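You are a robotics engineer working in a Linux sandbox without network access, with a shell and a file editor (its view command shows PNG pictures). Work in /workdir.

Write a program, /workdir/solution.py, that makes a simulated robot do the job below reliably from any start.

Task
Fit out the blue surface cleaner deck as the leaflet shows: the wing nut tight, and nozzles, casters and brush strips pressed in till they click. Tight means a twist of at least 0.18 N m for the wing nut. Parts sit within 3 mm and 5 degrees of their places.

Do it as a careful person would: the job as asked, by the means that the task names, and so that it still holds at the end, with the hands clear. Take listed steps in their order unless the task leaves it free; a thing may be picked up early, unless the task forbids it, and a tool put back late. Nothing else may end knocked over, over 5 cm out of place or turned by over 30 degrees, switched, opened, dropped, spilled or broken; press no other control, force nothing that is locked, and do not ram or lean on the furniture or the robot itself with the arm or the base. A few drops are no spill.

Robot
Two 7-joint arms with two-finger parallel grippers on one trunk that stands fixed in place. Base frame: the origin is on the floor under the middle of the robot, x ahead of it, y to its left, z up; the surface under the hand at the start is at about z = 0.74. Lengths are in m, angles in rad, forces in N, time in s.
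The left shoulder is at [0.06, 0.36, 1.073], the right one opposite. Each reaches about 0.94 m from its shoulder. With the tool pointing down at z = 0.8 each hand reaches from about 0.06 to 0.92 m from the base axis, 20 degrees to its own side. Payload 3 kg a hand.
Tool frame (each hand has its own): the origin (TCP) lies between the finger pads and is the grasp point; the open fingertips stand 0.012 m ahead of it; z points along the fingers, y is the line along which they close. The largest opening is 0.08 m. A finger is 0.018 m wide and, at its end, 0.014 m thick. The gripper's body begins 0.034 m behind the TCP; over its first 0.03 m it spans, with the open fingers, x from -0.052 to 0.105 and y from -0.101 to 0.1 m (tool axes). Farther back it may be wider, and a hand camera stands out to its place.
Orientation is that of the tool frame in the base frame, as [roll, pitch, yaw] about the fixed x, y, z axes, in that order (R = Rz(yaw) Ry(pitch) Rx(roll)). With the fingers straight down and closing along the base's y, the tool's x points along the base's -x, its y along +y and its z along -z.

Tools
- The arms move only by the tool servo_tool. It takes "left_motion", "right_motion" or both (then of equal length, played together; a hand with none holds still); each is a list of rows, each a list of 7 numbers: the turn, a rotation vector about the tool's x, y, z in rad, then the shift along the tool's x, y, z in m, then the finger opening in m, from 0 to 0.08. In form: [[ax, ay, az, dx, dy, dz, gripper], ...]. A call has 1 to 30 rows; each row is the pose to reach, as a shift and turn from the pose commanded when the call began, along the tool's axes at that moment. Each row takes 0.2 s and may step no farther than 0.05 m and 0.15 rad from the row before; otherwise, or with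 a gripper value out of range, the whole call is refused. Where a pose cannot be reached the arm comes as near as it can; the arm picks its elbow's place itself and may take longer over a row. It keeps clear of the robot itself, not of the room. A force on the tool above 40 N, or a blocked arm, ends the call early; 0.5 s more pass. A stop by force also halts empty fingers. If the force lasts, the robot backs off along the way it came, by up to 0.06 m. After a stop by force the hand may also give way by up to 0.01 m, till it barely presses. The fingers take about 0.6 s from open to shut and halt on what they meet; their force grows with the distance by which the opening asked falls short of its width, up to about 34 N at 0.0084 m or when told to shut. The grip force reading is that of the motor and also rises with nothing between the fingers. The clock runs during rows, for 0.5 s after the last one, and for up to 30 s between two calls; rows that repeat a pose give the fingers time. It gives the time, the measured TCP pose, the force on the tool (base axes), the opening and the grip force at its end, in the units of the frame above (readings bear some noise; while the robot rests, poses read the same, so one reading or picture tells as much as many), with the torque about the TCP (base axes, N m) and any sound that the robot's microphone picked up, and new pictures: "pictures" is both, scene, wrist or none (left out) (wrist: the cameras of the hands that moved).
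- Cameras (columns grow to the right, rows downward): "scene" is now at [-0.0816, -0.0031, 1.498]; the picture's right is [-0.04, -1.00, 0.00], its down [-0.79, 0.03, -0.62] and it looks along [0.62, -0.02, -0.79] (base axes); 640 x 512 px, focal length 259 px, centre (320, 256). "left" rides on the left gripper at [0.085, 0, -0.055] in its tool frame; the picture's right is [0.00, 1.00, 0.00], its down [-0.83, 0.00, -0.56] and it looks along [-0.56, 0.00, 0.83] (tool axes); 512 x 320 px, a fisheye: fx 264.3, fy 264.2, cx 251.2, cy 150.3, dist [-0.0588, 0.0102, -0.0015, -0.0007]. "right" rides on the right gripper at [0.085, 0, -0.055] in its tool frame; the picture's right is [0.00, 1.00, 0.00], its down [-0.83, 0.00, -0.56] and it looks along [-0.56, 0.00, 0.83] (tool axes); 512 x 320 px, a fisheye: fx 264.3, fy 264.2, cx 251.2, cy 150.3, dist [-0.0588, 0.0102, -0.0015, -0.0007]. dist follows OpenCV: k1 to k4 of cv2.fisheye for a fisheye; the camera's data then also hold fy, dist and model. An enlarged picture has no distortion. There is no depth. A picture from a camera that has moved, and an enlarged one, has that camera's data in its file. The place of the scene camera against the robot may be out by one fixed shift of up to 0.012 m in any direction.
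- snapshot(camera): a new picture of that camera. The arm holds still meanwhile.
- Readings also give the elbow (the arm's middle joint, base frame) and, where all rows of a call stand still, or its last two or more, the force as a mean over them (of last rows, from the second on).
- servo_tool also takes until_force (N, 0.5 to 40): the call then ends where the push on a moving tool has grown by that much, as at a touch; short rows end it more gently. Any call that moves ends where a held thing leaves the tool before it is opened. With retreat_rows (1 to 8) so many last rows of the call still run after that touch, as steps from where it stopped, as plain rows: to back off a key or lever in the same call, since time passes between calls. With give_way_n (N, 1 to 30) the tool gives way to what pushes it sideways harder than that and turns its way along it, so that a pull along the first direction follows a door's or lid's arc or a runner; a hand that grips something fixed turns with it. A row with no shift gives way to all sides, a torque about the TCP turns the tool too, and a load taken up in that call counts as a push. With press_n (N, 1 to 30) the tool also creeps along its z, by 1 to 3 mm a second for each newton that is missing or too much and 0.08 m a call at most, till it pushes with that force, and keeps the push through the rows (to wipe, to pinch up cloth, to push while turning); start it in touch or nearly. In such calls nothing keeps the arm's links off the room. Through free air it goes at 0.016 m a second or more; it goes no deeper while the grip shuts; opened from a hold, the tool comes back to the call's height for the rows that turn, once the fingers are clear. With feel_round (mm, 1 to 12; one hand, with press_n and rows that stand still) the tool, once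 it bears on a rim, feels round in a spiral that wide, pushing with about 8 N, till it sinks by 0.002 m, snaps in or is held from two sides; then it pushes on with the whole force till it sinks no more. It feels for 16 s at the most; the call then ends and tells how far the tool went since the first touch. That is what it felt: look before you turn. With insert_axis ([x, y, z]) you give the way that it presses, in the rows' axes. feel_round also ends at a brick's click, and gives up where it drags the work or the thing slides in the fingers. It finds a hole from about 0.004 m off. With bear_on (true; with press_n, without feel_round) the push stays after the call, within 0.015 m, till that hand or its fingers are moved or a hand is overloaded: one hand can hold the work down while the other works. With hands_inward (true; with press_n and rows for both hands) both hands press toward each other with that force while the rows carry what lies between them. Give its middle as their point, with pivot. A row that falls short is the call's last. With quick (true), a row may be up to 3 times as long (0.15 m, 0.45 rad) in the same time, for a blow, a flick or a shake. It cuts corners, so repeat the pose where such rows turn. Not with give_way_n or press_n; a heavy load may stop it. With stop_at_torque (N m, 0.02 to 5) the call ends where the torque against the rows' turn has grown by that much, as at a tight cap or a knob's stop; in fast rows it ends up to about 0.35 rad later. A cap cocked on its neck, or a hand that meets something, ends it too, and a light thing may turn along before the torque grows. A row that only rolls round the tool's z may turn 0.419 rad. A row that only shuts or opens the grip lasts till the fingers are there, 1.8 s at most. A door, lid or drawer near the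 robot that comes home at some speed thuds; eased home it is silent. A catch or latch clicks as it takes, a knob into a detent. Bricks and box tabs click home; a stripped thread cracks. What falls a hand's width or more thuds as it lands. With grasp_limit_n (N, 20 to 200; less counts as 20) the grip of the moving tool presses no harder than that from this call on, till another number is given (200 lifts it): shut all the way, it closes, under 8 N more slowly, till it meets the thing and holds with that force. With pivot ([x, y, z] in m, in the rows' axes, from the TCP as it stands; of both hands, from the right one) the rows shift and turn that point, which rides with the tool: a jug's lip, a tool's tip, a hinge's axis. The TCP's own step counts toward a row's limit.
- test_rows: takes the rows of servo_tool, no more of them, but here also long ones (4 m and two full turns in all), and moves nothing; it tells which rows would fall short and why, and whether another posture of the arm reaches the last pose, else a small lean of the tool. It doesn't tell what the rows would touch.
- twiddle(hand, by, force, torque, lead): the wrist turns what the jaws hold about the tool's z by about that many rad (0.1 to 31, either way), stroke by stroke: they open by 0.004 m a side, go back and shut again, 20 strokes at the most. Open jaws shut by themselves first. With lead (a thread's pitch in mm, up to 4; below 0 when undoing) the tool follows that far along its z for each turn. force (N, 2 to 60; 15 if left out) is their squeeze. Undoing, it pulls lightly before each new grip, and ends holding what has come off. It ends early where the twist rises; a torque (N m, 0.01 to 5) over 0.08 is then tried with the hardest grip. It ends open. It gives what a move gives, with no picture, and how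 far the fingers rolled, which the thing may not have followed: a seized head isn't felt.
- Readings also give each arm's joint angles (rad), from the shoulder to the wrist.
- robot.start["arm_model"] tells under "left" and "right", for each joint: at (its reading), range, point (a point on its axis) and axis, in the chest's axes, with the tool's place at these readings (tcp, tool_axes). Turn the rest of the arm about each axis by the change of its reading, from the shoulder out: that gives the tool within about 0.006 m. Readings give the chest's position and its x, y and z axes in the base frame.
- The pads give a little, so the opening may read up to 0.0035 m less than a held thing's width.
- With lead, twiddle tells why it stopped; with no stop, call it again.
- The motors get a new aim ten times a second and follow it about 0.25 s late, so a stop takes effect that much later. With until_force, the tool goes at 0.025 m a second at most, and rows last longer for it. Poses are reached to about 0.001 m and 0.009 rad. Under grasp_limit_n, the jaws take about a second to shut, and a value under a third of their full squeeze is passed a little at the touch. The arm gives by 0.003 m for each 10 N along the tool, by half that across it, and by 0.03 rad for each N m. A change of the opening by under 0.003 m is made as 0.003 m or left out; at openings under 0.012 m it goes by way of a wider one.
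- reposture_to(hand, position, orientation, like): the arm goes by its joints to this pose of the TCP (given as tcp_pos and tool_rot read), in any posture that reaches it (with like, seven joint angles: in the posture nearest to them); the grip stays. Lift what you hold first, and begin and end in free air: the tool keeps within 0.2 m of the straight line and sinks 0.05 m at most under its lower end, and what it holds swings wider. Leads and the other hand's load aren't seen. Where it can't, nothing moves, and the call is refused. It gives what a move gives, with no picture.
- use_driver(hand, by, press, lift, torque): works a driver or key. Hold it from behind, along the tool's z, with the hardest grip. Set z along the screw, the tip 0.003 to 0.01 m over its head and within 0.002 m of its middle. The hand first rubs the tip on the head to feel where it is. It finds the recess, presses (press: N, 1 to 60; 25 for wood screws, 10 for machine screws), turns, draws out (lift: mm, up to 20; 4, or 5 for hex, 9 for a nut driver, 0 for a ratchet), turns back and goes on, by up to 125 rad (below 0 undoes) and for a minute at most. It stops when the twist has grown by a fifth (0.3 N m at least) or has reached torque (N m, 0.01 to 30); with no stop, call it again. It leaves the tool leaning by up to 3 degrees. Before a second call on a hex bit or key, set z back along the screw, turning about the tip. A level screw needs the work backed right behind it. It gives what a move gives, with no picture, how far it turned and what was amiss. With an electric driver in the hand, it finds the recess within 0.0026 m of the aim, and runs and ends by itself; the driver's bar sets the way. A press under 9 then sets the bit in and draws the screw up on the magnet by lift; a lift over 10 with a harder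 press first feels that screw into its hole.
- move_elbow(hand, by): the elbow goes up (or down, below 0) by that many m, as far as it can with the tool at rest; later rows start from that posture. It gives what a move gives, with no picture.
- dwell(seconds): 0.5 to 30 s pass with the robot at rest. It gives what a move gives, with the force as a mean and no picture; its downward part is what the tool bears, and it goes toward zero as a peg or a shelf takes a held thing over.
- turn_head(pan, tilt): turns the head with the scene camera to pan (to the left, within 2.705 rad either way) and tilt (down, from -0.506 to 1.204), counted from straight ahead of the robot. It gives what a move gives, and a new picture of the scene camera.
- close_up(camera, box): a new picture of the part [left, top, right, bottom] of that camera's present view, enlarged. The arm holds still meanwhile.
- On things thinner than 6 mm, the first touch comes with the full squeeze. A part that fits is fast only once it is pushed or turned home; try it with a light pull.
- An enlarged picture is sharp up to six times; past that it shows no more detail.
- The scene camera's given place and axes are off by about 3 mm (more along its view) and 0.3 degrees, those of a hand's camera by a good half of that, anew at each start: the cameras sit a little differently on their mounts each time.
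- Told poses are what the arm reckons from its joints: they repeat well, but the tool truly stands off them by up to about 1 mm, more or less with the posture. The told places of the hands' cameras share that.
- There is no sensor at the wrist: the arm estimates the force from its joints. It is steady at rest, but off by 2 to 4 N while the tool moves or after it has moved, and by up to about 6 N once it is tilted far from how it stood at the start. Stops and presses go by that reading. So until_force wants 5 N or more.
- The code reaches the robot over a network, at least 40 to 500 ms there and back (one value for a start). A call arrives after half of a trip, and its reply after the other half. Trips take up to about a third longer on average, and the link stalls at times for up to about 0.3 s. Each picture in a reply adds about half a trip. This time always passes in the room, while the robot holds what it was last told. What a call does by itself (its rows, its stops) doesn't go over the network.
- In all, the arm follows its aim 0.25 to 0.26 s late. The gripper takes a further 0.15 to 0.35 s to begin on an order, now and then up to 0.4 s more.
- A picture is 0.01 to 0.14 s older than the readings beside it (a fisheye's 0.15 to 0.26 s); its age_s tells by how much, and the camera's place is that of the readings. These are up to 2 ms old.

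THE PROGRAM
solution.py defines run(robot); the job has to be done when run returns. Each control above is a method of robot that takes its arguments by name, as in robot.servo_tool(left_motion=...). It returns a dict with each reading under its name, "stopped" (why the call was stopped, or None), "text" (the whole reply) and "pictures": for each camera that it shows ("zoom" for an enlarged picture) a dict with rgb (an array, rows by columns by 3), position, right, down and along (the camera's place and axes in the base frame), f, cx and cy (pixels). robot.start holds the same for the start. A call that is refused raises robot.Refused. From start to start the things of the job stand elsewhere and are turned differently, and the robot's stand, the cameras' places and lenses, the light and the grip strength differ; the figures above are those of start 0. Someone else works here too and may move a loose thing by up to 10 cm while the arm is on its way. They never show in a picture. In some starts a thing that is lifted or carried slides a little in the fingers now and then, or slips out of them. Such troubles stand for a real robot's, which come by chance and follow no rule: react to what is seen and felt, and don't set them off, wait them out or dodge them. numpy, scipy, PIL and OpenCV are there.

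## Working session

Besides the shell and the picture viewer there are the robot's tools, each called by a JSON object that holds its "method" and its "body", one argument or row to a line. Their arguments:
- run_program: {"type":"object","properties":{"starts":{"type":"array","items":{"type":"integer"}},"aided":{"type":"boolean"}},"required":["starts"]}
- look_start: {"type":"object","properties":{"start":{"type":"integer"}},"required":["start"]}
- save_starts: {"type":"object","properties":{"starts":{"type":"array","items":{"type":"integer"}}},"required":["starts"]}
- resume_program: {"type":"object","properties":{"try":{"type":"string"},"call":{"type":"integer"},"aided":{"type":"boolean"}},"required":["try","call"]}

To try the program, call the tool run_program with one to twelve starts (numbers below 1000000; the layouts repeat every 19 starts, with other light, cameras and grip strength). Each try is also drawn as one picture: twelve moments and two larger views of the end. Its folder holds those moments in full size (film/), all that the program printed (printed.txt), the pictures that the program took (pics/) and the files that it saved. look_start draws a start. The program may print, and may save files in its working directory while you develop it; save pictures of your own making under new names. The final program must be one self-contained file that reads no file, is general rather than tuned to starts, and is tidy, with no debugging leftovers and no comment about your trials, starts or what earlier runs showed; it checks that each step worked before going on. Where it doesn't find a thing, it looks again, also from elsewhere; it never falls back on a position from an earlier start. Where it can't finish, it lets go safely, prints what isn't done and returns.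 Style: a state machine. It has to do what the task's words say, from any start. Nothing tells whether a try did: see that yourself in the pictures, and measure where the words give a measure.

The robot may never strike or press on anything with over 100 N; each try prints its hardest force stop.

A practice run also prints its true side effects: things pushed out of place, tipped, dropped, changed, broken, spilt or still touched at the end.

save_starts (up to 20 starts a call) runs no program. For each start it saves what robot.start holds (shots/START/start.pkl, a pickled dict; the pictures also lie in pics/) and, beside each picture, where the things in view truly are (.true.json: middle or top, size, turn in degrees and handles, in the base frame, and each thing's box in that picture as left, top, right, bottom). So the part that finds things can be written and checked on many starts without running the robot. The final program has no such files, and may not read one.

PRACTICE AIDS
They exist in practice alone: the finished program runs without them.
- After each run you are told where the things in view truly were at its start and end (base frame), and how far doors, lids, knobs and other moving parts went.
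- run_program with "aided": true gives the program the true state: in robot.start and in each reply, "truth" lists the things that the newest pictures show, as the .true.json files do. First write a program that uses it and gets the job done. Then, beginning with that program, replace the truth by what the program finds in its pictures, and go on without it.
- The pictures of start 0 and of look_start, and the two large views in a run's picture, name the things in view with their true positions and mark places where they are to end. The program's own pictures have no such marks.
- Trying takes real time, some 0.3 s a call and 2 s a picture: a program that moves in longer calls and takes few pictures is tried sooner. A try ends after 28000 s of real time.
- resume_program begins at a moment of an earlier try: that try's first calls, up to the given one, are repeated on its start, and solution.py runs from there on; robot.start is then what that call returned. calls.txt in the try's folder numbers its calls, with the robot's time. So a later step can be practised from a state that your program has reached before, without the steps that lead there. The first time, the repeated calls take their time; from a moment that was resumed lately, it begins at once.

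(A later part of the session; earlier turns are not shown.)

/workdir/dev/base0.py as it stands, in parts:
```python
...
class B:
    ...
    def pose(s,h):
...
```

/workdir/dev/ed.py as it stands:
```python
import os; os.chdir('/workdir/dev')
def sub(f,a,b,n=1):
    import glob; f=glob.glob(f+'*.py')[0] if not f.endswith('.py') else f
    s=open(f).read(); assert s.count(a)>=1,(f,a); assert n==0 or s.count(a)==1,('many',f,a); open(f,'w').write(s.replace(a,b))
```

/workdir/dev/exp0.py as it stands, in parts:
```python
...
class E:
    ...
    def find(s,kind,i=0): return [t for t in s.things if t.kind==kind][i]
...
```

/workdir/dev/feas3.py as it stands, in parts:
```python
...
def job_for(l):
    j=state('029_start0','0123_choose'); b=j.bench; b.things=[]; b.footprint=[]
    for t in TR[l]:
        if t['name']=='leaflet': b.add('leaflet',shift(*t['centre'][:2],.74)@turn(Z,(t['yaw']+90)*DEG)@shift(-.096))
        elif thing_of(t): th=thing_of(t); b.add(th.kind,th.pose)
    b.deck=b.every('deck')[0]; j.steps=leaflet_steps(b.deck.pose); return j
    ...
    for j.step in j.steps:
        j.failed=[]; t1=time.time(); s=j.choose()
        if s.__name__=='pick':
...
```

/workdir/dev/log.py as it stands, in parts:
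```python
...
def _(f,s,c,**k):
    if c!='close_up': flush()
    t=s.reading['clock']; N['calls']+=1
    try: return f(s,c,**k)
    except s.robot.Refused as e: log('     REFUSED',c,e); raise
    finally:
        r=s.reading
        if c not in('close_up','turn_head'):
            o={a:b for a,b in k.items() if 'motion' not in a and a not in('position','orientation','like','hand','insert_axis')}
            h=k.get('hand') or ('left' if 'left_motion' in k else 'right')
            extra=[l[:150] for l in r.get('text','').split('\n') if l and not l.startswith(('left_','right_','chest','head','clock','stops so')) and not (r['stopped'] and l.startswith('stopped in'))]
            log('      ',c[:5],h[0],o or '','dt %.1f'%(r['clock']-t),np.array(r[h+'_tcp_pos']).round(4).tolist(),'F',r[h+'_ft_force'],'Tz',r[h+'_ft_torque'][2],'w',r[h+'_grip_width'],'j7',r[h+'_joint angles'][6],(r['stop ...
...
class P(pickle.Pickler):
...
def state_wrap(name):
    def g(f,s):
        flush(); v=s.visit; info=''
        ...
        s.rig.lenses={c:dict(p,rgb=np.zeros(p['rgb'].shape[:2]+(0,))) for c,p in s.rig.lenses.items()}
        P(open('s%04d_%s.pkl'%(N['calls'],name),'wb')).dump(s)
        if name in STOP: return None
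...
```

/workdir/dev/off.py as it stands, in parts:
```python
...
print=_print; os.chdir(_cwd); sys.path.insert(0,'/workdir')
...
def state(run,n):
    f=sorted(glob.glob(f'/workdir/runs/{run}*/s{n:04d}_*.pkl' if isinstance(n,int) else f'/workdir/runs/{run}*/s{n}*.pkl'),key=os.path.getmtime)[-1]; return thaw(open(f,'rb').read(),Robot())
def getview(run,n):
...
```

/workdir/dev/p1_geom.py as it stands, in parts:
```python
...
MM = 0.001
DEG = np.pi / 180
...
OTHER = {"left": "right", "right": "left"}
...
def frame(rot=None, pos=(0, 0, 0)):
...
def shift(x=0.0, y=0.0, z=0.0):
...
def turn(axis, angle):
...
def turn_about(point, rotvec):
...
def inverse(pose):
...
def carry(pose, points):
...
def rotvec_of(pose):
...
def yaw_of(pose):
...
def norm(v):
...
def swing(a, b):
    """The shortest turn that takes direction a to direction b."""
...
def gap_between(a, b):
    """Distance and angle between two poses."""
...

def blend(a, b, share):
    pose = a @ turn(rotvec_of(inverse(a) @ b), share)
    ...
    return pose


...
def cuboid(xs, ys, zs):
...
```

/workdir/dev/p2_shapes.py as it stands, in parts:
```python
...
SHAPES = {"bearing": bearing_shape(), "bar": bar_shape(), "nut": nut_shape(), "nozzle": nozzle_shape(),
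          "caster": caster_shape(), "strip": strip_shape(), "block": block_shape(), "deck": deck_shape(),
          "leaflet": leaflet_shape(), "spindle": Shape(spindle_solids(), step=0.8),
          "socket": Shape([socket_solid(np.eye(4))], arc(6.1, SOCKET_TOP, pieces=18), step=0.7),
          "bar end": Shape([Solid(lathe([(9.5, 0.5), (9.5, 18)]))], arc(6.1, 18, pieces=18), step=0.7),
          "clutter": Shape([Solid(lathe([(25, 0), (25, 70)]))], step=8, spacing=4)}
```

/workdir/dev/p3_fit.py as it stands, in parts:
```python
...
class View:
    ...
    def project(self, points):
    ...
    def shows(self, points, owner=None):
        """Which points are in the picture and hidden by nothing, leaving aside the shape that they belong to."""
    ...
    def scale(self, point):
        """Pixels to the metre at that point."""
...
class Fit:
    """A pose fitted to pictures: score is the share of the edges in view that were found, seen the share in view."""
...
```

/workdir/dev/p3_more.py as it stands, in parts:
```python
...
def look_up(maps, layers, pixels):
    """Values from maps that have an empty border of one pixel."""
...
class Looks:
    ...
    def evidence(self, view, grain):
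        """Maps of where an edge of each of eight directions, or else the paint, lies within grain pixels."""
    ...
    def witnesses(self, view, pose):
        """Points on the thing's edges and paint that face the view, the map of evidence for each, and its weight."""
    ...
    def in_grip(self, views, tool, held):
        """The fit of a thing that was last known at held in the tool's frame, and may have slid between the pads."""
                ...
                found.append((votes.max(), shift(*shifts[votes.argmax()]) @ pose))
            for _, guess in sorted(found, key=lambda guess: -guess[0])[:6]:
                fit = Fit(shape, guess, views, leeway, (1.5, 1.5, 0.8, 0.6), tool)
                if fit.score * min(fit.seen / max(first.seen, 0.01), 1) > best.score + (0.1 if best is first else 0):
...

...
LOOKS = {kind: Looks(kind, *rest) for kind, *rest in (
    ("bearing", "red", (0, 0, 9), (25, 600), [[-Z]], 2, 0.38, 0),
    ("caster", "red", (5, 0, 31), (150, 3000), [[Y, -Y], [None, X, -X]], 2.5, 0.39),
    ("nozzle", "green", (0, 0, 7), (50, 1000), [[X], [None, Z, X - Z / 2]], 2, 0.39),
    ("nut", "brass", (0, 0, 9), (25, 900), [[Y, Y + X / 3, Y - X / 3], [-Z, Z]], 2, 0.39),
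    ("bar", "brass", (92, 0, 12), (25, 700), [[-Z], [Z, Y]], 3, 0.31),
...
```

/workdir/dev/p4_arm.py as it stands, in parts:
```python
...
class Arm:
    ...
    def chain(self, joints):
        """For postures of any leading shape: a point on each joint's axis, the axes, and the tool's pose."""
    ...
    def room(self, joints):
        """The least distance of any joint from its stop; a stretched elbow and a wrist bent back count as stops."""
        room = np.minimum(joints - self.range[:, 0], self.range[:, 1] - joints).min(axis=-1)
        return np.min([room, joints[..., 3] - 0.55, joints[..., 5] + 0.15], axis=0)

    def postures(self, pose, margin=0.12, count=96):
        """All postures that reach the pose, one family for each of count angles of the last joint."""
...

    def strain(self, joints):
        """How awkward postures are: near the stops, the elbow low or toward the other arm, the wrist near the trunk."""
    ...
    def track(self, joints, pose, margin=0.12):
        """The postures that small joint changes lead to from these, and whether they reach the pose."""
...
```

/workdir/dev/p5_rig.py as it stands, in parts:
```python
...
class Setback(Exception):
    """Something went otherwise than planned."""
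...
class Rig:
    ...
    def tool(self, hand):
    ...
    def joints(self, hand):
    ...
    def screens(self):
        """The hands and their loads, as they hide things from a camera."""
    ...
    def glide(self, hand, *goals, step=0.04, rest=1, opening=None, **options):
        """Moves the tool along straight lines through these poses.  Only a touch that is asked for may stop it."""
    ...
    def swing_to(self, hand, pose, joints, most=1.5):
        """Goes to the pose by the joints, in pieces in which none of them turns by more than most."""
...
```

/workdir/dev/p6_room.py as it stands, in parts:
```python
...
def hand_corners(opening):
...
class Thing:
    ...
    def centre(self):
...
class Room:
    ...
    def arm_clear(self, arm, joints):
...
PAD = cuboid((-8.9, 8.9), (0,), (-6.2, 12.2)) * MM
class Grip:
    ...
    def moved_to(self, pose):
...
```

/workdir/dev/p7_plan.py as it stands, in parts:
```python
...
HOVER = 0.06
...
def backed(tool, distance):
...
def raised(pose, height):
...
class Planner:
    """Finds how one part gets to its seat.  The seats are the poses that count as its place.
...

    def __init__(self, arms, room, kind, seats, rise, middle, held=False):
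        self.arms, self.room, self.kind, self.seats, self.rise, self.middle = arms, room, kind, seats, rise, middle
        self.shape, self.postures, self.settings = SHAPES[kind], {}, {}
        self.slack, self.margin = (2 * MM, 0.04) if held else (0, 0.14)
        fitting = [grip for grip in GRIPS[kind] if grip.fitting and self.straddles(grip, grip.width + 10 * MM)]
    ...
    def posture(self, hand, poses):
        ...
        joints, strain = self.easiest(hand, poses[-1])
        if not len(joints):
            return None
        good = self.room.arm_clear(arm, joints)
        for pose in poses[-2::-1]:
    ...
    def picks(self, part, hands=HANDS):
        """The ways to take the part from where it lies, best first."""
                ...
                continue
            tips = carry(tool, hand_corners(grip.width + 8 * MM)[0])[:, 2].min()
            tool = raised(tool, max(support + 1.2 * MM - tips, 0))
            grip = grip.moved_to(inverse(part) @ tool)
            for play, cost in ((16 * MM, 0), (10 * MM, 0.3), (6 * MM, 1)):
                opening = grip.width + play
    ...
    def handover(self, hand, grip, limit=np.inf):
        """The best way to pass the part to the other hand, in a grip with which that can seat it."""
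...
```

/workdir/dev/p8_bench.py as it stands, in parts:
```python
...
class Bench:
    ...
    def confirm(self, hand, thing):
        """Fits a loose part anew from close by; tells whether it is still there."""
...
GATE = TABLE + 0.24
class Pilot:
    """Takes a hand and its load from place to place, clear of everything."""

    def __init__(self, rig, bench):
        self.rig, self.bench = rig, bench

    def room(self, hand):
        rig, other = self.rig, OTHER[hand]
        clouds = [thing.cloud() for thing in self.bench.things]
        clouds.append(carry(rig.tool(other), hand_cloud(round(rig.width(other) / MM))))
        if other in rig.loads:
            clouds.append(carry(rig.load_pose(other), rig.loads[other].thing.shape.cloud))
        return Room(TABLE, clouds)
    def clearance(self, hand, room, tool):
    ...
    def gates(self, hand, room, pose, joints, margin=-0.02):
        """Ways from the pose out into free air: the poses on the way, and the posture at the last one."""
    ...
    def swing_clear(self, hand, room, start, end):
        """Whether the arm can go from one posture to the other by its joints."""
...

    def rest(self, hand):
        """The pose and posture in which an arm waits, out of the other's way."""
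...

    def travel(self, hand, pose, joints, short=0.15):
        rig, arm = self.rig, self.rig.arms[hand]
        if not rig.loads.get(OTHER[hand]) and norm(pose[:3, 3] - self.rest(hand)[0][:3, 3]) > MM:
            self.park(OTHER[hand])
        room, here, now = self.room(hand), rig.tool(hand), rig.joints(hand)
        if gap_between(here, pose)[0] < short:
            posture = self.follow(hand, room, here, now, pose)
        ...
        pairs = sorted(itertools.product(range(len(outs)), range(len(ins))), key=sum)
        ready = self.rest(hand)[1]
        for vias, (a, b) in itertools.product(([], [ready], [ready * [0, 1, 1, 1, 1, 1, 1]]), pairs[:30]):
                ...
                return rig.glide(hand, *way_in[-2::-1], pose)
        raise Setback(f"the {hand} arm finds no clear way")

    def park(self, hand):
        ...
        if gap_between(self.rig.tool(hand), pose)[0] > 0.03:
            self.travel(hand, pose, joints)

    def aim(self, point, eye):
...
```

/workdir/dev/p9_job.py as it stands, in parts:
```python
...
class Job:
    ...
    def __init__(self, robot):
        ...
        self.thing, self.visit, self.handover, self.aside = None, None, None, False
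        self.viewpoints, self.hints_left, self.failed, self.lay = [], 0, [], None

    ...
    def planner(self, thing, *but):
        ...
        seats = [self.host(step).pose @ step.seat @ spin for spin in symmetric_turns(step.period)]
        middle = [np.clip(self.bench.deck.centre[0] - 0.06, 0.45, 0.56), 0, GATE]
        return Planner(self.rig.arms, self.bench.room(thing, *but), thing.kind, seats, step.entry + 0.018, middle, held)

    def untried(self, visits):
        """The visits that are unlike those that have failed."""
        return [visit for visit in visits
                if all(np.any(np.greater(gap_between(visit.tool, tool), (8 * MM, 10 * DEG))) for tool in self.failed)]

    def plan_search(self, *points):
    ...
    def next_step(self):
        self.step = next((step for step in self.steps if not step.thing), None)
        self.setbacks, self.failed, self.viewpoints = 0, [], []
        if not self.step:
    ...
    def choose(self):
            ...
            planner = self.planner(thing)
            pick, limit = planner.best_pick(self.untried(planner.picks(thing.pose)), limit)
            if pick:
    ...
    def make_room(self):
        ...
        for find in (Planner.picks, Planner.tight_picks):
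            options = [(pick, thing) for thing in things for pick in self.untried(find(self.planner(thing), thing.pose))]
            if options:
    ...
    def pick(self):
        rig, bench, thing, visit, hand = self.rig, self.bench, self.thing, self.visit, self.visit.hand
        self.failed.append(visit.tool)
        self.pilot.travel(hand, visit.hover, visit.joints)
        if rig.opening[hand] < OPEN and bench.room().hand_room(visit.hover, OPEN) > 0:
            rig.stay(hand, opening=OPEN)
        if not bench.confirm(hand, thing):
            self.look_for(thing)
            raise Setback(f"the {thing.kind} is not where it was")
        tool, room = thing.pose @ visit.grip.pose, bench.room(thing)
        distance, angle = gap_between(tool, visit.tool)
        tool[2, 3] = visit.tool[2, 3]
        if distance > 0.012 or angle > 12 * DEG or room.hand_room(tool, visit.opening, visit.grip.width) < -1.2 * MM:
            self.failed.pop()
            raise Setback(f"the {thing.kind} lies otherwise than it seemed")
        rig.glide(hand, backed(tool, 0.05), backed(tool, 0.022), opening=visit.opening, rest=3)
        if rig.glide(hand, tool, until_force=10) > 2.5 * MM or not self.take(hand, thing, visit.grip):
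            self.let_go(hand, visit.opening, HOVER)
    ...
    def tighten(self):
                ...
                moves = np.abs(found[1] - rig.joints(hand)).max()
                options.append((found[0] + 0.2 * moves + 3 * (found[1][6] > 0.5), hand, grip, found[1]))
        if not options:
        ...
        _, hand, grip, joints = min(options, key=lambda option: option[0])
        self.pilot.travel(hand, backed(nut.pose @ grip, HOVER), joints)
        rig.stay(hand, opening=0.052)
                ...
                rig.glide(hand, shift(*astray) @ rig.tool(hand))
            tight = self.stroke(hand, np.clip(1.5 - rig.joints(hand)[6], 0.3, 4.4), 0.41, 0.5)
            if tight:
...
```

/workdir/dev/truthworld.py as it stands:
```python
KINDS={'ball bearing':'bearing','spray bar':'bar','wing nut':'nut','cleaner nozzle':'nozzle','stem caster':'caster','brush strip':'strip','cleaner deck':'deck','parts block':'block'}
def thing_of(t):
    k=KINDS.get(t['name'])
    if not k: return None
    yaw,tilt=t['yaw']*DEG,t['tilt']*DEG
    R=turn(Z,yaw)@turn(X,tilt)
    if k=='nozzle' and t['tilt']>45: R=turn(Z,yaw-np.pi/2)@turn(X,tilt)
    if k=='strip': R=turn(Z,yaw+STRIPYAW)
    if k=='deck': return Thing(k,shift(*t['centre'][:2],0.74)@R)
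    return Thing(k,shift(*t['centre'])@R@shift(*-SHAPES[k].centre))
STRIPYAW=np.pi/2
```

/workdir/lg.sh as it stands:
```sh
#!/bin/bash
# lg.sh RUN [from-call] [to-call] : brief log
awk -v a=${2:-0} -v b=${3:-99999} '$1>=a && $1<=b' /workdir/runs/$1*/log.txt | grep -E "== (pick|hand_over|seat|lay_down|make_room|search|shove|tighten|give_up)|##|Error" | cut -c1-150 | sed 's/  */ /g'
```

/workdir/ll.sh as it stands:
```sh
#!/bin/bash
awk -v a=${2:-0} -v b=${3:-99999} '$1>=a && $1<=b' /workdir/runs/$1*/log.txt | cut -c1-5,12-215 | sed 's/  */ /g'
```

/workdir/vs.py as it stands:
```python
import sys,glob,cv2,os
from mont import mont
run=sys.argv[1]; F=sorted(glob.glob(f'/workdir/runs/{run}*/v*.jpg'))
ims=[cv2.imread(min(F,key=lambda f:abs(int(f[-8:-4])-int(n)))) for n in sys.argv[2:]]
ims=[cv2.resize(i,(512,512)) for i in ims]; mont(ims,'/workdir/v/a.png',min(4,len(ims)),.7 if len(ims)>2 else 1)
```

```bash
cd /workdir; for r in 031_start0 031_start9 031_start1; do grep -B1 "no clear way" runs/$r/log.txt | grep -v tighten | grep "== " | head -3 | cut -c1-120; done; cat > dev/why.py <<'E'
exec(open('/workdir/dev/off.py').read())
def why(j,hand,pose,joints,parked=True):
    P=j.pilot; arm=j.rig.arms[hand]
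    if parked:
        o=OTHER[hand]; p,q=P.rest(o); j.rig.reading[o+'_tcp_pos']=p[:3,3]; j.rig.reading[o+'_tool_rot']=Rotation.from_matrix(p[:3,:3]).as_euler('xyz'); j.rig.reading[o+'_joint angles']=q
    room=P.room(hand); here,now=j.rig.tool(hand),j.rig.joints(hand)
    outs, ins = list(P.gates(hand, room, here, now)), list(P.gates(hand, room, pose, joints))
    print(hand,'outs',len(outs),'ins',len(ins),now.round(2),joints.round(2),pose[:3,2:].T.round(2).tolist())
    if not ins or not outs:
        p,q=(pose,joints) if not ins else (here,now)
        for z in np.arange(0,.24,.04):
            (q,),(r,)=arm.track(q[None],raised(p,z),-.02); print(q.round(2),r,round(P.clearance(hand,room,raised(p,z)),3))
    else:
        ps=np.linspace(outs[0][1],ins[0][1],14); T=arm.chain(ps)[2]; print(T[:,2,3].round(2),room.arm_clear(arm,ps)*1,np.array([P.clearance(hand,room,t) for t in T]).round(2))
E
```

```text
 339   685 == hand_over cost 2.3 spot [0.0, 0.0, 27.0] w 23
 453   908 == hand_over cost 1.8 spot [0.0, 0.0, 27.0] w 23
 454   912 == hand_over cost 1.8 spot [0.0, 0.0, 27.0] w 23
 108   216 == pick nut right tilt 30 cost 2.6 at [0.41, -0.262, 0.756] spot [0.0, 0.0, 16.0] w 40 
 108   208 == pick nut right tilt 15 cost 3.1 at [0.322, -0.47, 0.755] spot [0.0, 0.0, 7.0] w 15 
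```

```bash
cd /workdir; cat > /tmp/a.py <<'E'
exec(open('/workdir/dev/why.py').read())
for r,s in (('031_start0','0339_hand'),('031_start0','0454_hand')):
    j=state(r,s); g=j.handover.giver; why(j,g.hand,g.tool,g.joints); print(j.handover.taker.hand)
for r in ('031_start9','031_start1'):
    j=state(r,'0108_pick'); v=j.visit; why(j,v.hand,v.hover,v.joints)
E
python /tmp/a.py; ./ll.sh 031_start0 339 345 | cut -c1-110 | head
```

```text
right outs 16 ins 12 [ 0.82  0.67 -0.94  2.28  0.57  0.64  1.62] [-0.98  1.15  1.54  2.53  1.04  0.1  -2.41] [[-0.0, 0.96, -0.28], [0.45, -0.01, 0.96]]
[0.98 0.92 0.86 0.79 0.73 0.68 0.65 0.63 0.64 0.67 0.72 0.8  0.88 0.98] [1 1 1 1 1 1 0 0 0 0 0 1 1 1] [ 0.02  0.02  0.02  0.02 -0.05 -0.1  -0.14 -0.15 -0.14 -0.13 -0.08 -0.03 -0.01  0.02]
left
right outs 16 ins 12 [ 0.13  0.6  -0.07  2.02 -0.06  0.31  0.22] [-0.97  1.12  1.54  2.52  1.06  0.1  -2.41] [[-0.0, 0.96, -0.3], [0.45, -0.01, 0.96]]
[0.98 0.93 0.88 0.84 0.81 0.8  0.79 0.79 0.8  0.83 0.86 0.89 0.93 0.98] [1 1 1 1 1 1 1 1 1 1 1 1 1 1] [ 0.02  0.02  0.03 -0.   -0.   -0.01 -0.02 -0.02 -0.02 -0.01 -0.01  0.01  0.03  0.02]
left
left outs 16 ins 16 [-0.91 -0.46 -0.02  2.52 -0.01  1.08 -0.92] [ 0.65  0.92  0.53  1.49 -0.55  0.89 -0.23] [[0.0, 0.0, -1.0], [0.4, -0.26, 0.81]]
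[1.08 1.08 1.08 1.08 1.07 1.06 1.05 1.04 1.03 1.02 1.01 1.   0.99 0.98] [1 1 1 1 1 1 1 1 1 1 1 1 1 1] [0.02 0.02 0.02 0.02 0.02 0.02 0.02 0.02 0.02 0.02 0.02 0.02 0.02 0.02]
right outs 15 ins 9 [-0.56 -0.19  0.1   2.52  0.05  1.42  0.03] [-0.57  0.06 -0.07  2.85  0.85  0.65  0.35] [[0.11, 0.48, -0.87], [0.32, -0.5, 0.81]]
[0.98 0.98 0.98 0.98 0.98 0.98 0.98 0.98 0.98 0.98 0.98 0.98 0.98 0.98] [1 1 1 1 1 1 1 1 1 1 1 1 1 1] [0.02 0.02 0.02 0.02 0.02 0.02 0.02 0.02 0.02 0.02 0.02 0.02 0.02 0.02]
 339 servo r dt 1.8 [0.5512, -0.4744, 0.8142] F [0.1, 0.4, -1.3] Tz -0.09 w 0.0088 j7 1.621 right joints allow
 339 == route
 339 == hand_over cost 2.3 spot [0.0, 0.0, 27.0] w 23
 339 ## hand_over: the right arm finds no clear way
 339 == recover
 340 in hand [ 2.6 0.2 -2. ] [-0. -0.5 -0.9]
 340 view 340 caster 0.62/0.62/0.26 [ 0.542 -0.498 0.813]
 340 == route
 340 == hand_over cost 2.2 spot [0.0, 0.0, 27.0] w 23
 341 servo r dt 5.3 [0.5513, -0.4746, 0.9801] F [0.4, 1.6, -0.5] Tz -0.05 w 0.0088 j7 1.756 right joints allow
```

```bash
cd /workdir; sed -i 's/ | cut -c1-5,12-215/ | sed "s\/[a-z]* joints allow.*\]\/\/" | cut -c1-5,12-190/' ll.sh; n=$(grep "did not go home" runs/031_start0/log.txt | awk '{print $1}'); ./ll.sh 031_start0 $((n-12)) $((n+6)) | uniq| cut -c1-150 | head -48; n=$(grep "slipped" runs/031_start1/log.txt | awk '{print $1}'); ./ll.sh 031_start1 $((n-4)) $n
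```

```text
 91 in hand [-1.6 0.2 2.1] [-0.3 2.7 -0.3]
 92 seat moved [-0.4 -0.1 0. ]
 92 view 91 bar 0.36/0.36/0.68 [ 0.514 -0.068 0.854]
 92 view 92 spindle 0.88/0.88/0.25 [ 0.515 -0.07 0.808]
 93 servo r dt 2.1 [0.5153, -0.0719, 0.8494] F [-0.8, 0.4, -1.1] Tz -0.11 w 0.0257 j7 -1.047 
 93 over 32.2 [ 0.1 -0.9] [-0.2 0.2 0.2]
 94 servo r {'until_force': 7} dt 2.0 [0.5151, -0.0709, 0.8227] F [-0.3, 0.4, -0.2] Tz -0.14 w 0.0257 j7 -1.044 stopped in row 2 (right hand): the for
 94 over 5.5 [ 1.1 -0.7] [-0.2 0.2 0.2]
 95 servo r {'press_n': 9} dt 1.9 [0.5152, -0.0708, 0.8226] F [-3.2, -1.5, 8.1] Tz -0.1 w 0.0257 j7 -1.04 
 95 over 5.4 [ 1.2 -0.8] [-0.2 0.3 0.2]
 96 servo r {'press_n': 10, 'feel_round': 4} dt 6.0 [0.5141, -0.0715, 0.8226] F [0.4, 2.8, -1.9] Tz -0.04 w 0.0257 j7 -1.037 stopped in row 6 (right h
 96 over 5.5 [0.7 0.2] [-0.7 -0.2 -0. ]
 97 servo r {'until_force': 7} dt 1.1 [0.5142, -0.0715, 0.8224] F [-0.1, 1.6, 0.3] Tz -0.09 w 0.0257 j7 -1.035 stopped in row 2 (right hand): the forc
 97 over 5.2 [0.6 0.1] [-0.7 -0. -0. ]
 98 servo r {'press_n': 9} dt 1.8 [0.5144, -0.0714, 0.8223] F [-1.6, 0.4, 6.8] Tz -0.08 w 0.0257 j7 -1.033 
 98 over 5.1 [ 0.7 -0.1] [-0.6 0.1 -0. ]
 99 servo r {'press_n': 10, 'feel_round': 4} dt 6.4 [0.5138, -0.0702, 0.8225] F [0.3, 0.0, -2.8] Tz -0.18 w 0.0257 j7 -1.026 stopped in row 6 (right h
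 99 over 5.3 [1.9 0.4] [-1. 0.2 0.3]
 100 servo r {'until_force': 7} dt 1.0 [0.5138, -0.0702, 0.8224] F [-1.5, 0.7, -0.8] Tz -0.07 w 0.0257 j7 -1.026 stopped in row 1 (right hand): the fo
 100 over 5.2 [1.9 0.4] [-1. 0.2 0.5]
 101 servo r {'press_n': 9} dt 1.8 [0.514, -0.0701, 0.8222] F [-3.1, -0.3, 6.7] Tz -0.07 w 0.0257 j7 -1.025 
 101 over 5.0 [1.9 0.2] [-0.9 0.4 0.5]
 102 servo r {'press_n': 10, 'feel_round': 4} dt 16.8 [0.514, -0.0702, 0.8221] F [-4.8, -3.7, 8.4] Tz 0.04 w 0.0257 j7 -1.019 
 102 over 4.9 [1.7 0.2] [-1. 0.7 1.3]
 103 servo r {'until_force': 15} dt 2.3 [0.5153, -0.0688, 0.8564] F [-0.5, 1.4, -1.3] Tz -0.03 w 0.0257 j7 -1.025 
 103 ## seat: the bar did not go home
 103 == recover
 104 in hand [1.4 0.3 4.6] [-0.2 1. 0.1]
 104 view 104 bar 0.62/0.62/0.82 [ 0.516 -0.068 0.845]
 104 == route
 104 == seat bar right tilt 4 cost 0.0 at [0.515, -0.071, 0.822] spot [0.0, 0.0, 8.0] w 26 
 105 servo r dt 1.6 [0.5149, -0.0713, 0.8685] F [-0.5, 1.1, -1.9] Tz -0.08 w 0.0257 j7 -1.056 
 106 in hand [-1. 0. 0.8] [ 0.1 -0.7 0.3]
 107 seat moved [-1. 0.2 0. ]
 107 view 106 bar 0.71/0.71/0.83 [ 0.515 -0.069 0.856]
 107 view 107 spindle 0.77/0.77/0.26 [ 0.514 -0.07 0.808]
 108 servo r dt 1.8 [0.5143, -0.072, 0.8546] F [0.2, 1.9, -2.4] Tz 0.06 w 0.0257 j7 -1.04 
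 108 over 32.1 [-0.3 -0.3] [-0.2 0. -0.1]
 109 servo r {'until_force': 7} dt 2.3 [0.5137, -0.071, 0.8223] F [-0.7, 1.6, -1.8] Tz 0.0 w 0.0257 j7 -1.031 stopped in row 2 (right hand): the force
 109 over -0.2 [0.7 0.3] [-0.2 0. -0.1]
 98 view 98 nut 0.80/0.86/1.00 [ 0.323 -0.457 0.747]
 99 servo r dt 2.6 [0.3176, -0.4703, 0.7765] F [-0.2, -1.9, 2.4] Tz 0.1 w 0.0221 j7 0.143 
 100 servo r {'until_force': 10} dt 1.9 [0.3212, -0.4569, 0.7598] F [0.2, -2.5, 2.2] Tz 0.03 w 0.0221 j7 0.077 
 101 servo r dt 1.5 [0.3212, -0.4569, 0.7598] F [0.3, -2.3, 2.5] Tz 0.0 w 0.0107 j7 0.077 
 101 - nut [ 0.323 -0.457 0.747]
 102 servo r dt 1.9 [0.3167, -0.4782, 0.8096] F [0.3, -0.8, 0.8] Tz -0.03 w 0.0 j7 0.248 stopped in row 5 (right hand): the held thing left the tool; the commanded pose is now 
 102 ## pick: the nut has slipped out of the right hand
 102 == recover
 102 == choose
 102 == search
```

```bash
cd /workdir; ./lg.sh 031_start1 85 112; python vs.py 031_start0 91 104 106
```

```text
 90 175 ## bar fitted
 90 178 == pick nut right tilt 47 cost 3.0 at [0.321, -0.454, 0.756] spot [0.0, 0.0, 7.0] w 15 
 96 187 ## pick: the nut lies otherwise than it seemed
 96 187 == make_room
 96 189 == pick nut right tilt 41 cost 2.0 at [0.322, -0.457, 0.76] spot [0.0, 0.0, 7.0] w 15 aside
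 102 198 ## pick: the nut has slipped out of the right hand
 102 198 == search
 108 208 == pick nut right tilt 15 cost 3.1 at [0.322, -0.47, 0.755] spot [0.0, 0.0, 7.0] w 15 
 108 209 ## pick: the right arm finds no clear way
 108 211 == make_room
 108 211 == pick nut right tilt 30 cost 2.7 at [0.322, -0.47, 0.756] spot [0.0, 0.0, 7.0] w 15 aside
```

View /workdir/v/a.png

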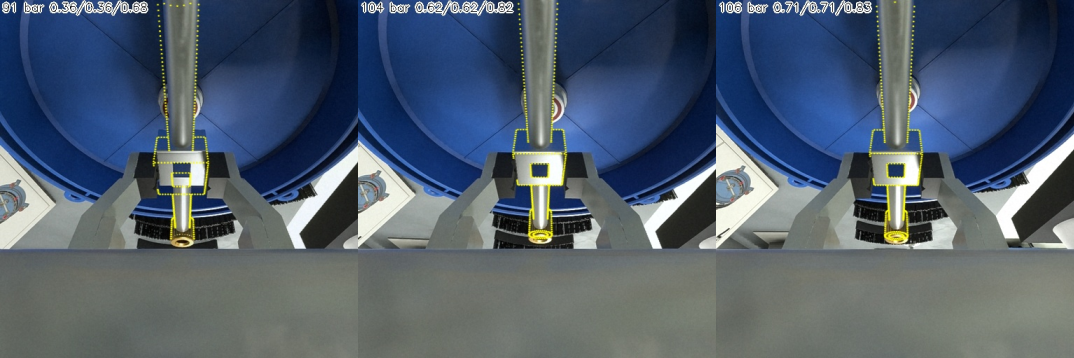

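```bash
cd /workdir; cat > /tmp/b.py <<'E'
exec(open('/workdir/dev/off.py').read())
fs=sorted(glob.glob('/workdir/runs/031_start0/s00[89]*_seat.pkl')); j=state('031_start0',os.path.basename(fs[0])[1:10]); v=getview('031_start0',91)
h='right'; tool=v.screens[0][1]; held=inverse(j.rig.loads[h].grip.pose); L=LOOKS['bar']; shape=L.shape
leeway=[0.03, 0.1, 0.05, 3 * MM, 0.5 * MM, 3 * MM]; grain=.6*L.grain
R=[]
for p,x,z in itertools.product((-4,0,4),np.arange(-6,7,3),np.arange(-3,12,3)):
    f=Fit(shape,tool@shift(x*MM,0,z*MM)@turn(Y,p*DEG)@held,[v],leeway,(3,1.5,.8,.6),tool); d=inverse(tool)@f.pose@inverse(held); R.append((round(f.score,2),(d[:3,3]/MM).round(1).tolist(),(rotvec_of(d)/DEG).round(1).tolist()))
print(sorted(R)[-3:])
steps = np.arange(-7, 8) * grain; shifts = cuboid(steps, (0,), steps) @ tool[:3, :3].T; ev=L.evidence(v,grain*v.scale(tool[:3,3])); F=[]
for pitch in np.arange(-16, 17) * grain / shape.radius:
    pose=tool@turn(Y,pitch)@held; points, layers, weights = L.witnesses(v, pose); votes=look_up(ev,layers,v.project(points+shifts[:,None]))@(weights*v.shows(points,shape)); F.append((round(votes.max(),2),round(pitch/DEG),(cuboid(steps,(0,),steps)[votes.argmax()]/MM).round().tolist()))
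print(sorted(F)[-8:],grain*v.scale(tool[:3,3]))
E
python /tmp/b.py
```

```text
[(np.float64(0.78), [-0.0, 0.5, 6.7], [-0.1, -0.4, -0.0]), (np.float64(0.82), [-0.8, 0.5, 7.2], [-0.2, 0.1, 0.0]), (np.float64(0.83), [-1.1, 0.5, 7.4], [-0.3, -0.0, -0.0])]
[(np.float64(1.36), 5, [-2.0, 0.0, 7.0]), (np.float64(1.4), 6, [-13.0, 0.0, 5.0]), (np.float64(1.42), 12, [-11.0, 0.0, -4.0]), (np.float64(1.49), 11, [-7.0, 0.0, -4.0]), (np.float64(1.53), 9, [-13.0, 0.0, 0.0]), (np.float64(1.53), 10, [-13.0, 0.0, -2.0]), (np.float64(1.56), 8, [-13.0, 0.0, 2.0]), (np.float64(1.58), 7, [-13.0, 0.0, 2.0])] 4.6342086072805495
```

```bash
cd /workdir/dev; python - <<'E'
from ed import *
sub('p3_more','''            for _, guess in sorted(found, key=lambda guess: -guess[0])[:6]:
                fit = Fit(shape, guess, views, leeway, (1.5, 1.5, 0.8, 0.6), tool)''','''            guesses = [pose for _, pose in sorted(found, key=lambda guess: -guess[0])[:20]]
            guesses += [tool @ shift(*slid) @ held for slid in cuboid(steps[1::2], (0,), steps[1::2]) if 0 in spins_tried]
            for guess in guesses:
                fit = Fit(shape, guess, views, leeway, (2, 1.5, 0.8, 0.6), tool)''')
sub('p4','''    def strain(self, joints):''','''    def roll_room(self, joints):
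        """How far the last joint can turn the tool on, clockwise as the hand sees it."""
        return self.range[6, 1] - joints[6] if self.axes[6] @ self.tool[:3, 2] > 0 else joints[6] - self.range[6, 0]

    def strain(self, joints):''')
sub('p4','''        room = np.minimum(joints - self.range[:, 0], self.range[:, 1] - joints)
        return (np.sum(np.maximum(0.6 - room, 0) ** 2, axis=-1) * 4 + np.maximum(0.9 - joints[..., 3], 0) ** 2 * 8
''','''        room = np.minimum(joints - self.range[:, 0], self.range[:, 1] - joints)
        return (np.sum(np.maximum(0.6 - room, 0) ** 2, axis=-1) * 4 + np.maximum(0.9 - joints[..., 3], 0) ** 2 * 8
                + np.maximum(0.4 - joints[..., 5], 0) ** 2 * 4
''')
sub('p9','3 * (found[1][6] > 0.5)','3 * (rig.arms[hand].roll_room(found[1]) < 1.6)')
sub('p9','np.clip(1.5 - rig.joints(hand)[6], 0.3, 4.4)','np.clip(rig.arms[hand].roll_room(rig.joints(hand)) - 0.8, 0.3, 4.4)')
sub('p7','''            tips = carry(tool, hand_corners(grip.width + 8 * MM)[0])[:, 2].min()
            tool = raised(tool, max(support + 1.2 * MM - tips, 0))
            grip = grip.moved_to(inverse(part) @ tool)
''','''            spot = carry(part, grip.spot)
            tool = turn_about(spot, rotvec_of(swing(tool[:3, 1], tool[:3, 1] * [1, 1, 0]))) @ tool
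            tool = raised(tool, max(support + 1.2 * MM - carry(tool, PAD)[:, 2].min(), 0))
            grip = grip.moved_to(inverse(part) @ tool)
''')
sub('p9','''        if not bench.confirm(hand, thing):''','''        if not bench.confirm(hand, thing):''')
sub('p9','''        tool, room = thing.pose @ visit.grip.pose, bench.room(thing)
        distance, angle = gap_between(tool, visit.tool)
        tool[2, 3] = visit.tool[2, 3]
''','''        tool, room = thing.pose @ visit.grip.pose, bench.room(thing)
        distance, angle = gap_between(tool, visit.tool)
        tool = frame((turn(Z, yaw_of(tool @ inverse(visit.tool))) @ visit.tool)[:3, :3], [*tool[:2, 3], visit.tool[2, 3]])
''')
s=open('p8_bench.py').read()
a=s.index("        ready = self.rest(hand)[1]"); b=s.index('        raise Setback(f"the {hand} arm finds')
s=s[:a]+'''        routes = itertools.chain(((a, b, []) for a, b in pairs[:30]),
                                 ((a, b, [via]) for a, b in pairs[:3] for via in self.vias(hand, outs[a][1], ins[b][1])))
        for a, b, vias in routes:
            (way_out, first), (way_in, last) = outs[a], ins[b]
            postures = [first, *vias, last]
            if all(self.swing_clear(hand, room, *ends) for ends in zip(postures, postures[1:])):
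                if gap_between(here, way_out[-1])[0] > 5 * MM:
                    rig.glide(hand, *way_out)
                for via in vias:
                    rig.swing_to(hand, arm.chain(via)[2], via)
                rig.swing_to(hand, way_in[-1], last)
                return rig.glide(hand, *way_in[-2::-1], pose)
'''+s[b:]
open('p8_bench.py','w').write(s)
sub('p8','''    def rest(self, hand):''','''    def vias(self, hand, start, end):
        """Easy postures high over the bench, ever farther from the middle of the direct way."""
        arm, spread = self.rig.arms[hand], np.linspace(0.15, 1, 4000)[:, None]
        postures = (start + end) / 2 + spread * np.random.default_rng(0).standard_normal((len(spread), 7))
        offset = arm.chain(postures)[2][:, :3, 3] - [0.5, 0.1 * arm.side, GATE + 0.12]
        good = np.all(np.abs(offset) < (0.2, 0.45, 0.12), axis=1) & (arm.room(postures) > 0.2) & (arm.strain(postures) < 2)
        return postures[good][:60]

    def rest(self, hand):''')
sub('log.py',"""        P(open('s%04d_%s.pkl'%(N['calls'],name),'wb')).dump(s)""","""        import os; fn='s%04d_%s.pkl'%(N['calls'],name)
        while os.path.exists(fn): fn=fn[:-4]+'2.pkl'
        P(open(fn,'wb')).dump(s)""")
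sub('log.py',"""'chest','head',""","""'left joints','right joints','chest','head',""")
s=open('../build.py').read().replace("b[6:-4]","b[6:-4].rstrip('2')"); open('../build.py','w').write(s)
sub('off.py',"f'/workdir/runs/{run}*/s{n}*.pkl'),key=os.path.getmtime)[-1]","f'/workdir/runs/{run}*/s{n}*.pkl'),key=len)[0]")
E
cat > /tmp/a.py <<'E'
exec(open('/workdir/dev/off.py').read())
j=state('031_start0','0454_hand'); g=j.handover.giver
class Stop(Exception): pass
def fake(*a,**k): print('move',np.round(a[-1],2) if a[-1].ndim==1 else a[-1][:3,3].round(2))
j.rig.glide=j.rig.swing_to=fake; t=time.time(); j.pilot.travel(g.hand,g.tool,g.joints); print(time.time()-t)
v=getview('031_start0',91);fs=sorted(glob.glob('/workdir/runs/031_start0/s00[89]*_seat.pkl')); j=state('031_start0',os.path.basename(fs[0])[1:10])
t=time.time();print(LOOKS['bar'].in_grip([v],v.screens[0][1],inverse(j.rig.loads['right'].grip.pose)).score,time.time()-t)
E
cd /workdir; python /tmp/a.py
```

```text
move [ 0.7  -0.32  0.98]
move [-0.45  0.45  0.92  1.97  0.47  0.35 -1.24]
move [-1.    1.08  1.59  2.53  1.06  0.12 -2.36]
move [ 0.45 -0.01  0.96]
0.9721605777740479
0.7671291110020628 1.1127946376800537
```

```bash
cd /workdir/dev; python - <<'E'
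from ed import *
sub('p7','''    def __init__(self, arms, room, kind, seats, rise, middle, held=False):
        self.arms, self.room, self.kind, self.seats, self.rise, self.middle = arms, room, kind, seats, rise, middle
        self.shape, self.postures, self.settings = SHAPES[kind], {}, {}
''','''    def __init__(self, pilot, room, kind, seats, rise, held):
        self.arms, self.failed, self.middle = pilot.rig.arms, pilot.failed, pilot.meeting_point()
        self.room, self.kind, self.seats, self.rise = room, kind, seats, rise
        self.shape, self.postures, self.settings = SHAPES[kind], {}, {}
''')
sub('p7','''        if not len(joints):
            return None
''','''        if not len(joints) or any(who == hand and alike(poses[0], pose) for who, pose in self.failed):
            return None
''')
sub('p1','''def blend(''','''def alike(a, b):
    distance, angle = gap_between(a, b)
    return distance < 0.012 and angle < 10 * DEG


def blend(''')
sub('p8','''    """Takes a hand and its load from place to place, clear of everything."""

    def __init__(self, rig, bench):
        self.rig, self.bench = rig, bench
''','''    """Takes a hand and its load from place to place, clear of everything.

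    It keeps a list of the poses at which a hand has failed, so that they are not planned again.
    """

    def __init__(self, rig, bench):
        self.rig, self.bench, self.failed = rig, bench, []

    def meeting_point(self):
        return [np.clip(self.bench.deck.centre[0] - 0.06, 0.45, 0.56), 0, GATE]
''')
sub('p8','''    def travel(self, hand, pose, joints, short=0.15):
        rig, arm = self.rig, self.rig.arms[hand]
        if not rig.loads.get(OTHER[hand]) and norm(pose[:3, 3] - self.rest(hand)[0][:3, 3]) > MM:
            self.park(OTHER[hand])
        room, here, now = self.room(hand), rig.tool(hand), rig.joints(hand)
        if gap_between(here, pose)[0] < short:''','''    def travel(self, hand, pose, joints):
        if OTHER[hand] not in self.rig.loads:
            self.park(OTHER[hand])
        self.failed.append((hand, pose))
        self.go(hand, pose, joints)
        self.failed.pop()

    def go(self, hand, pose, joints):
        rig, arm = self.rig, self.rig.arms[hand]
        room, here, now = self.room(hand), rig.tool(hand), rig.joints(hand)
        if gap_between(here, pose)[0] < 0.15:''')
sub('p8','''> 0.03:
            self.travel(hand, pose, joints)''','''> 0.03:
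            self.go(hand, pose, joints)''')
sub('p9','''        middle = [np.clip(self.bench.deck.centre[0] - 0.06, 0.45, 0.56), 0, GATE]
        return Planner(self.rig.arms, self.bench.room(thing, *but), thing.kind, seats, step.entry + 0.018, middle, held)

    def untried(self, visits):
        """The visits that are unlike those that have failed."""
        return [visit for visit in visits
                if all(np.any(np.greater(gap_between(visit.tool, tool), (8 * MM, 10 * DEG))) for tool in self.failed)]
''','''        return Planner(self.pilot, self.bench.room(thing, *but), thing.kind, seats, step.entry + 0.018, held)
''')
sub('p9','self.viewpoints, self.hints_left, self.failed, self.lay = [], 0, [], None','self.viewpoints, self.hints_left, self.lay = [], 0, None')
sub('p9','self.setbacks, self.failed, self.viewpoints = 0, [], []','self.setbacks, self.pilot.failed = 0, []')
sub('p9','self.untried(planner.picks(thing.pose))','planner.picks(thing.pose)')
sub('p9','self.untried(find(self.planner(thing), thing.pose))','find(self.planner(thing), thing.pose)')
sub('p9','''        self.failed.append(visit.tool)
''','')
sub('p9','''            self.failed.pop()
            raise Setback(f"the {thing.kind} lies otherwise than it seemed")
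''','''            raise Setback(f"the {thing.kind} lies otherwise than it seemed")
        self.pilot.failed.append((hand, visit.hover))
''')
sub('p9','''        self.failed.pop()
''','''        self.pilot.failed.pop()
''')
sub('p9','''        self.pilot.travel(hand, backed(nut.pose @ grip, HOVER), joints)''','''        self.pilot.travel(hand, backed(nut.pose @ grip, HOVER), joints)''')
sub('feas3.py','j.failed=[]; ','j.pilot.failed=[]; ')
sub('feas3.py',"b=j.bench;","b=j.bench; j.pilot.failed=[];")
E
cd /workdir; python build.py log
```

```text
(no output)
```

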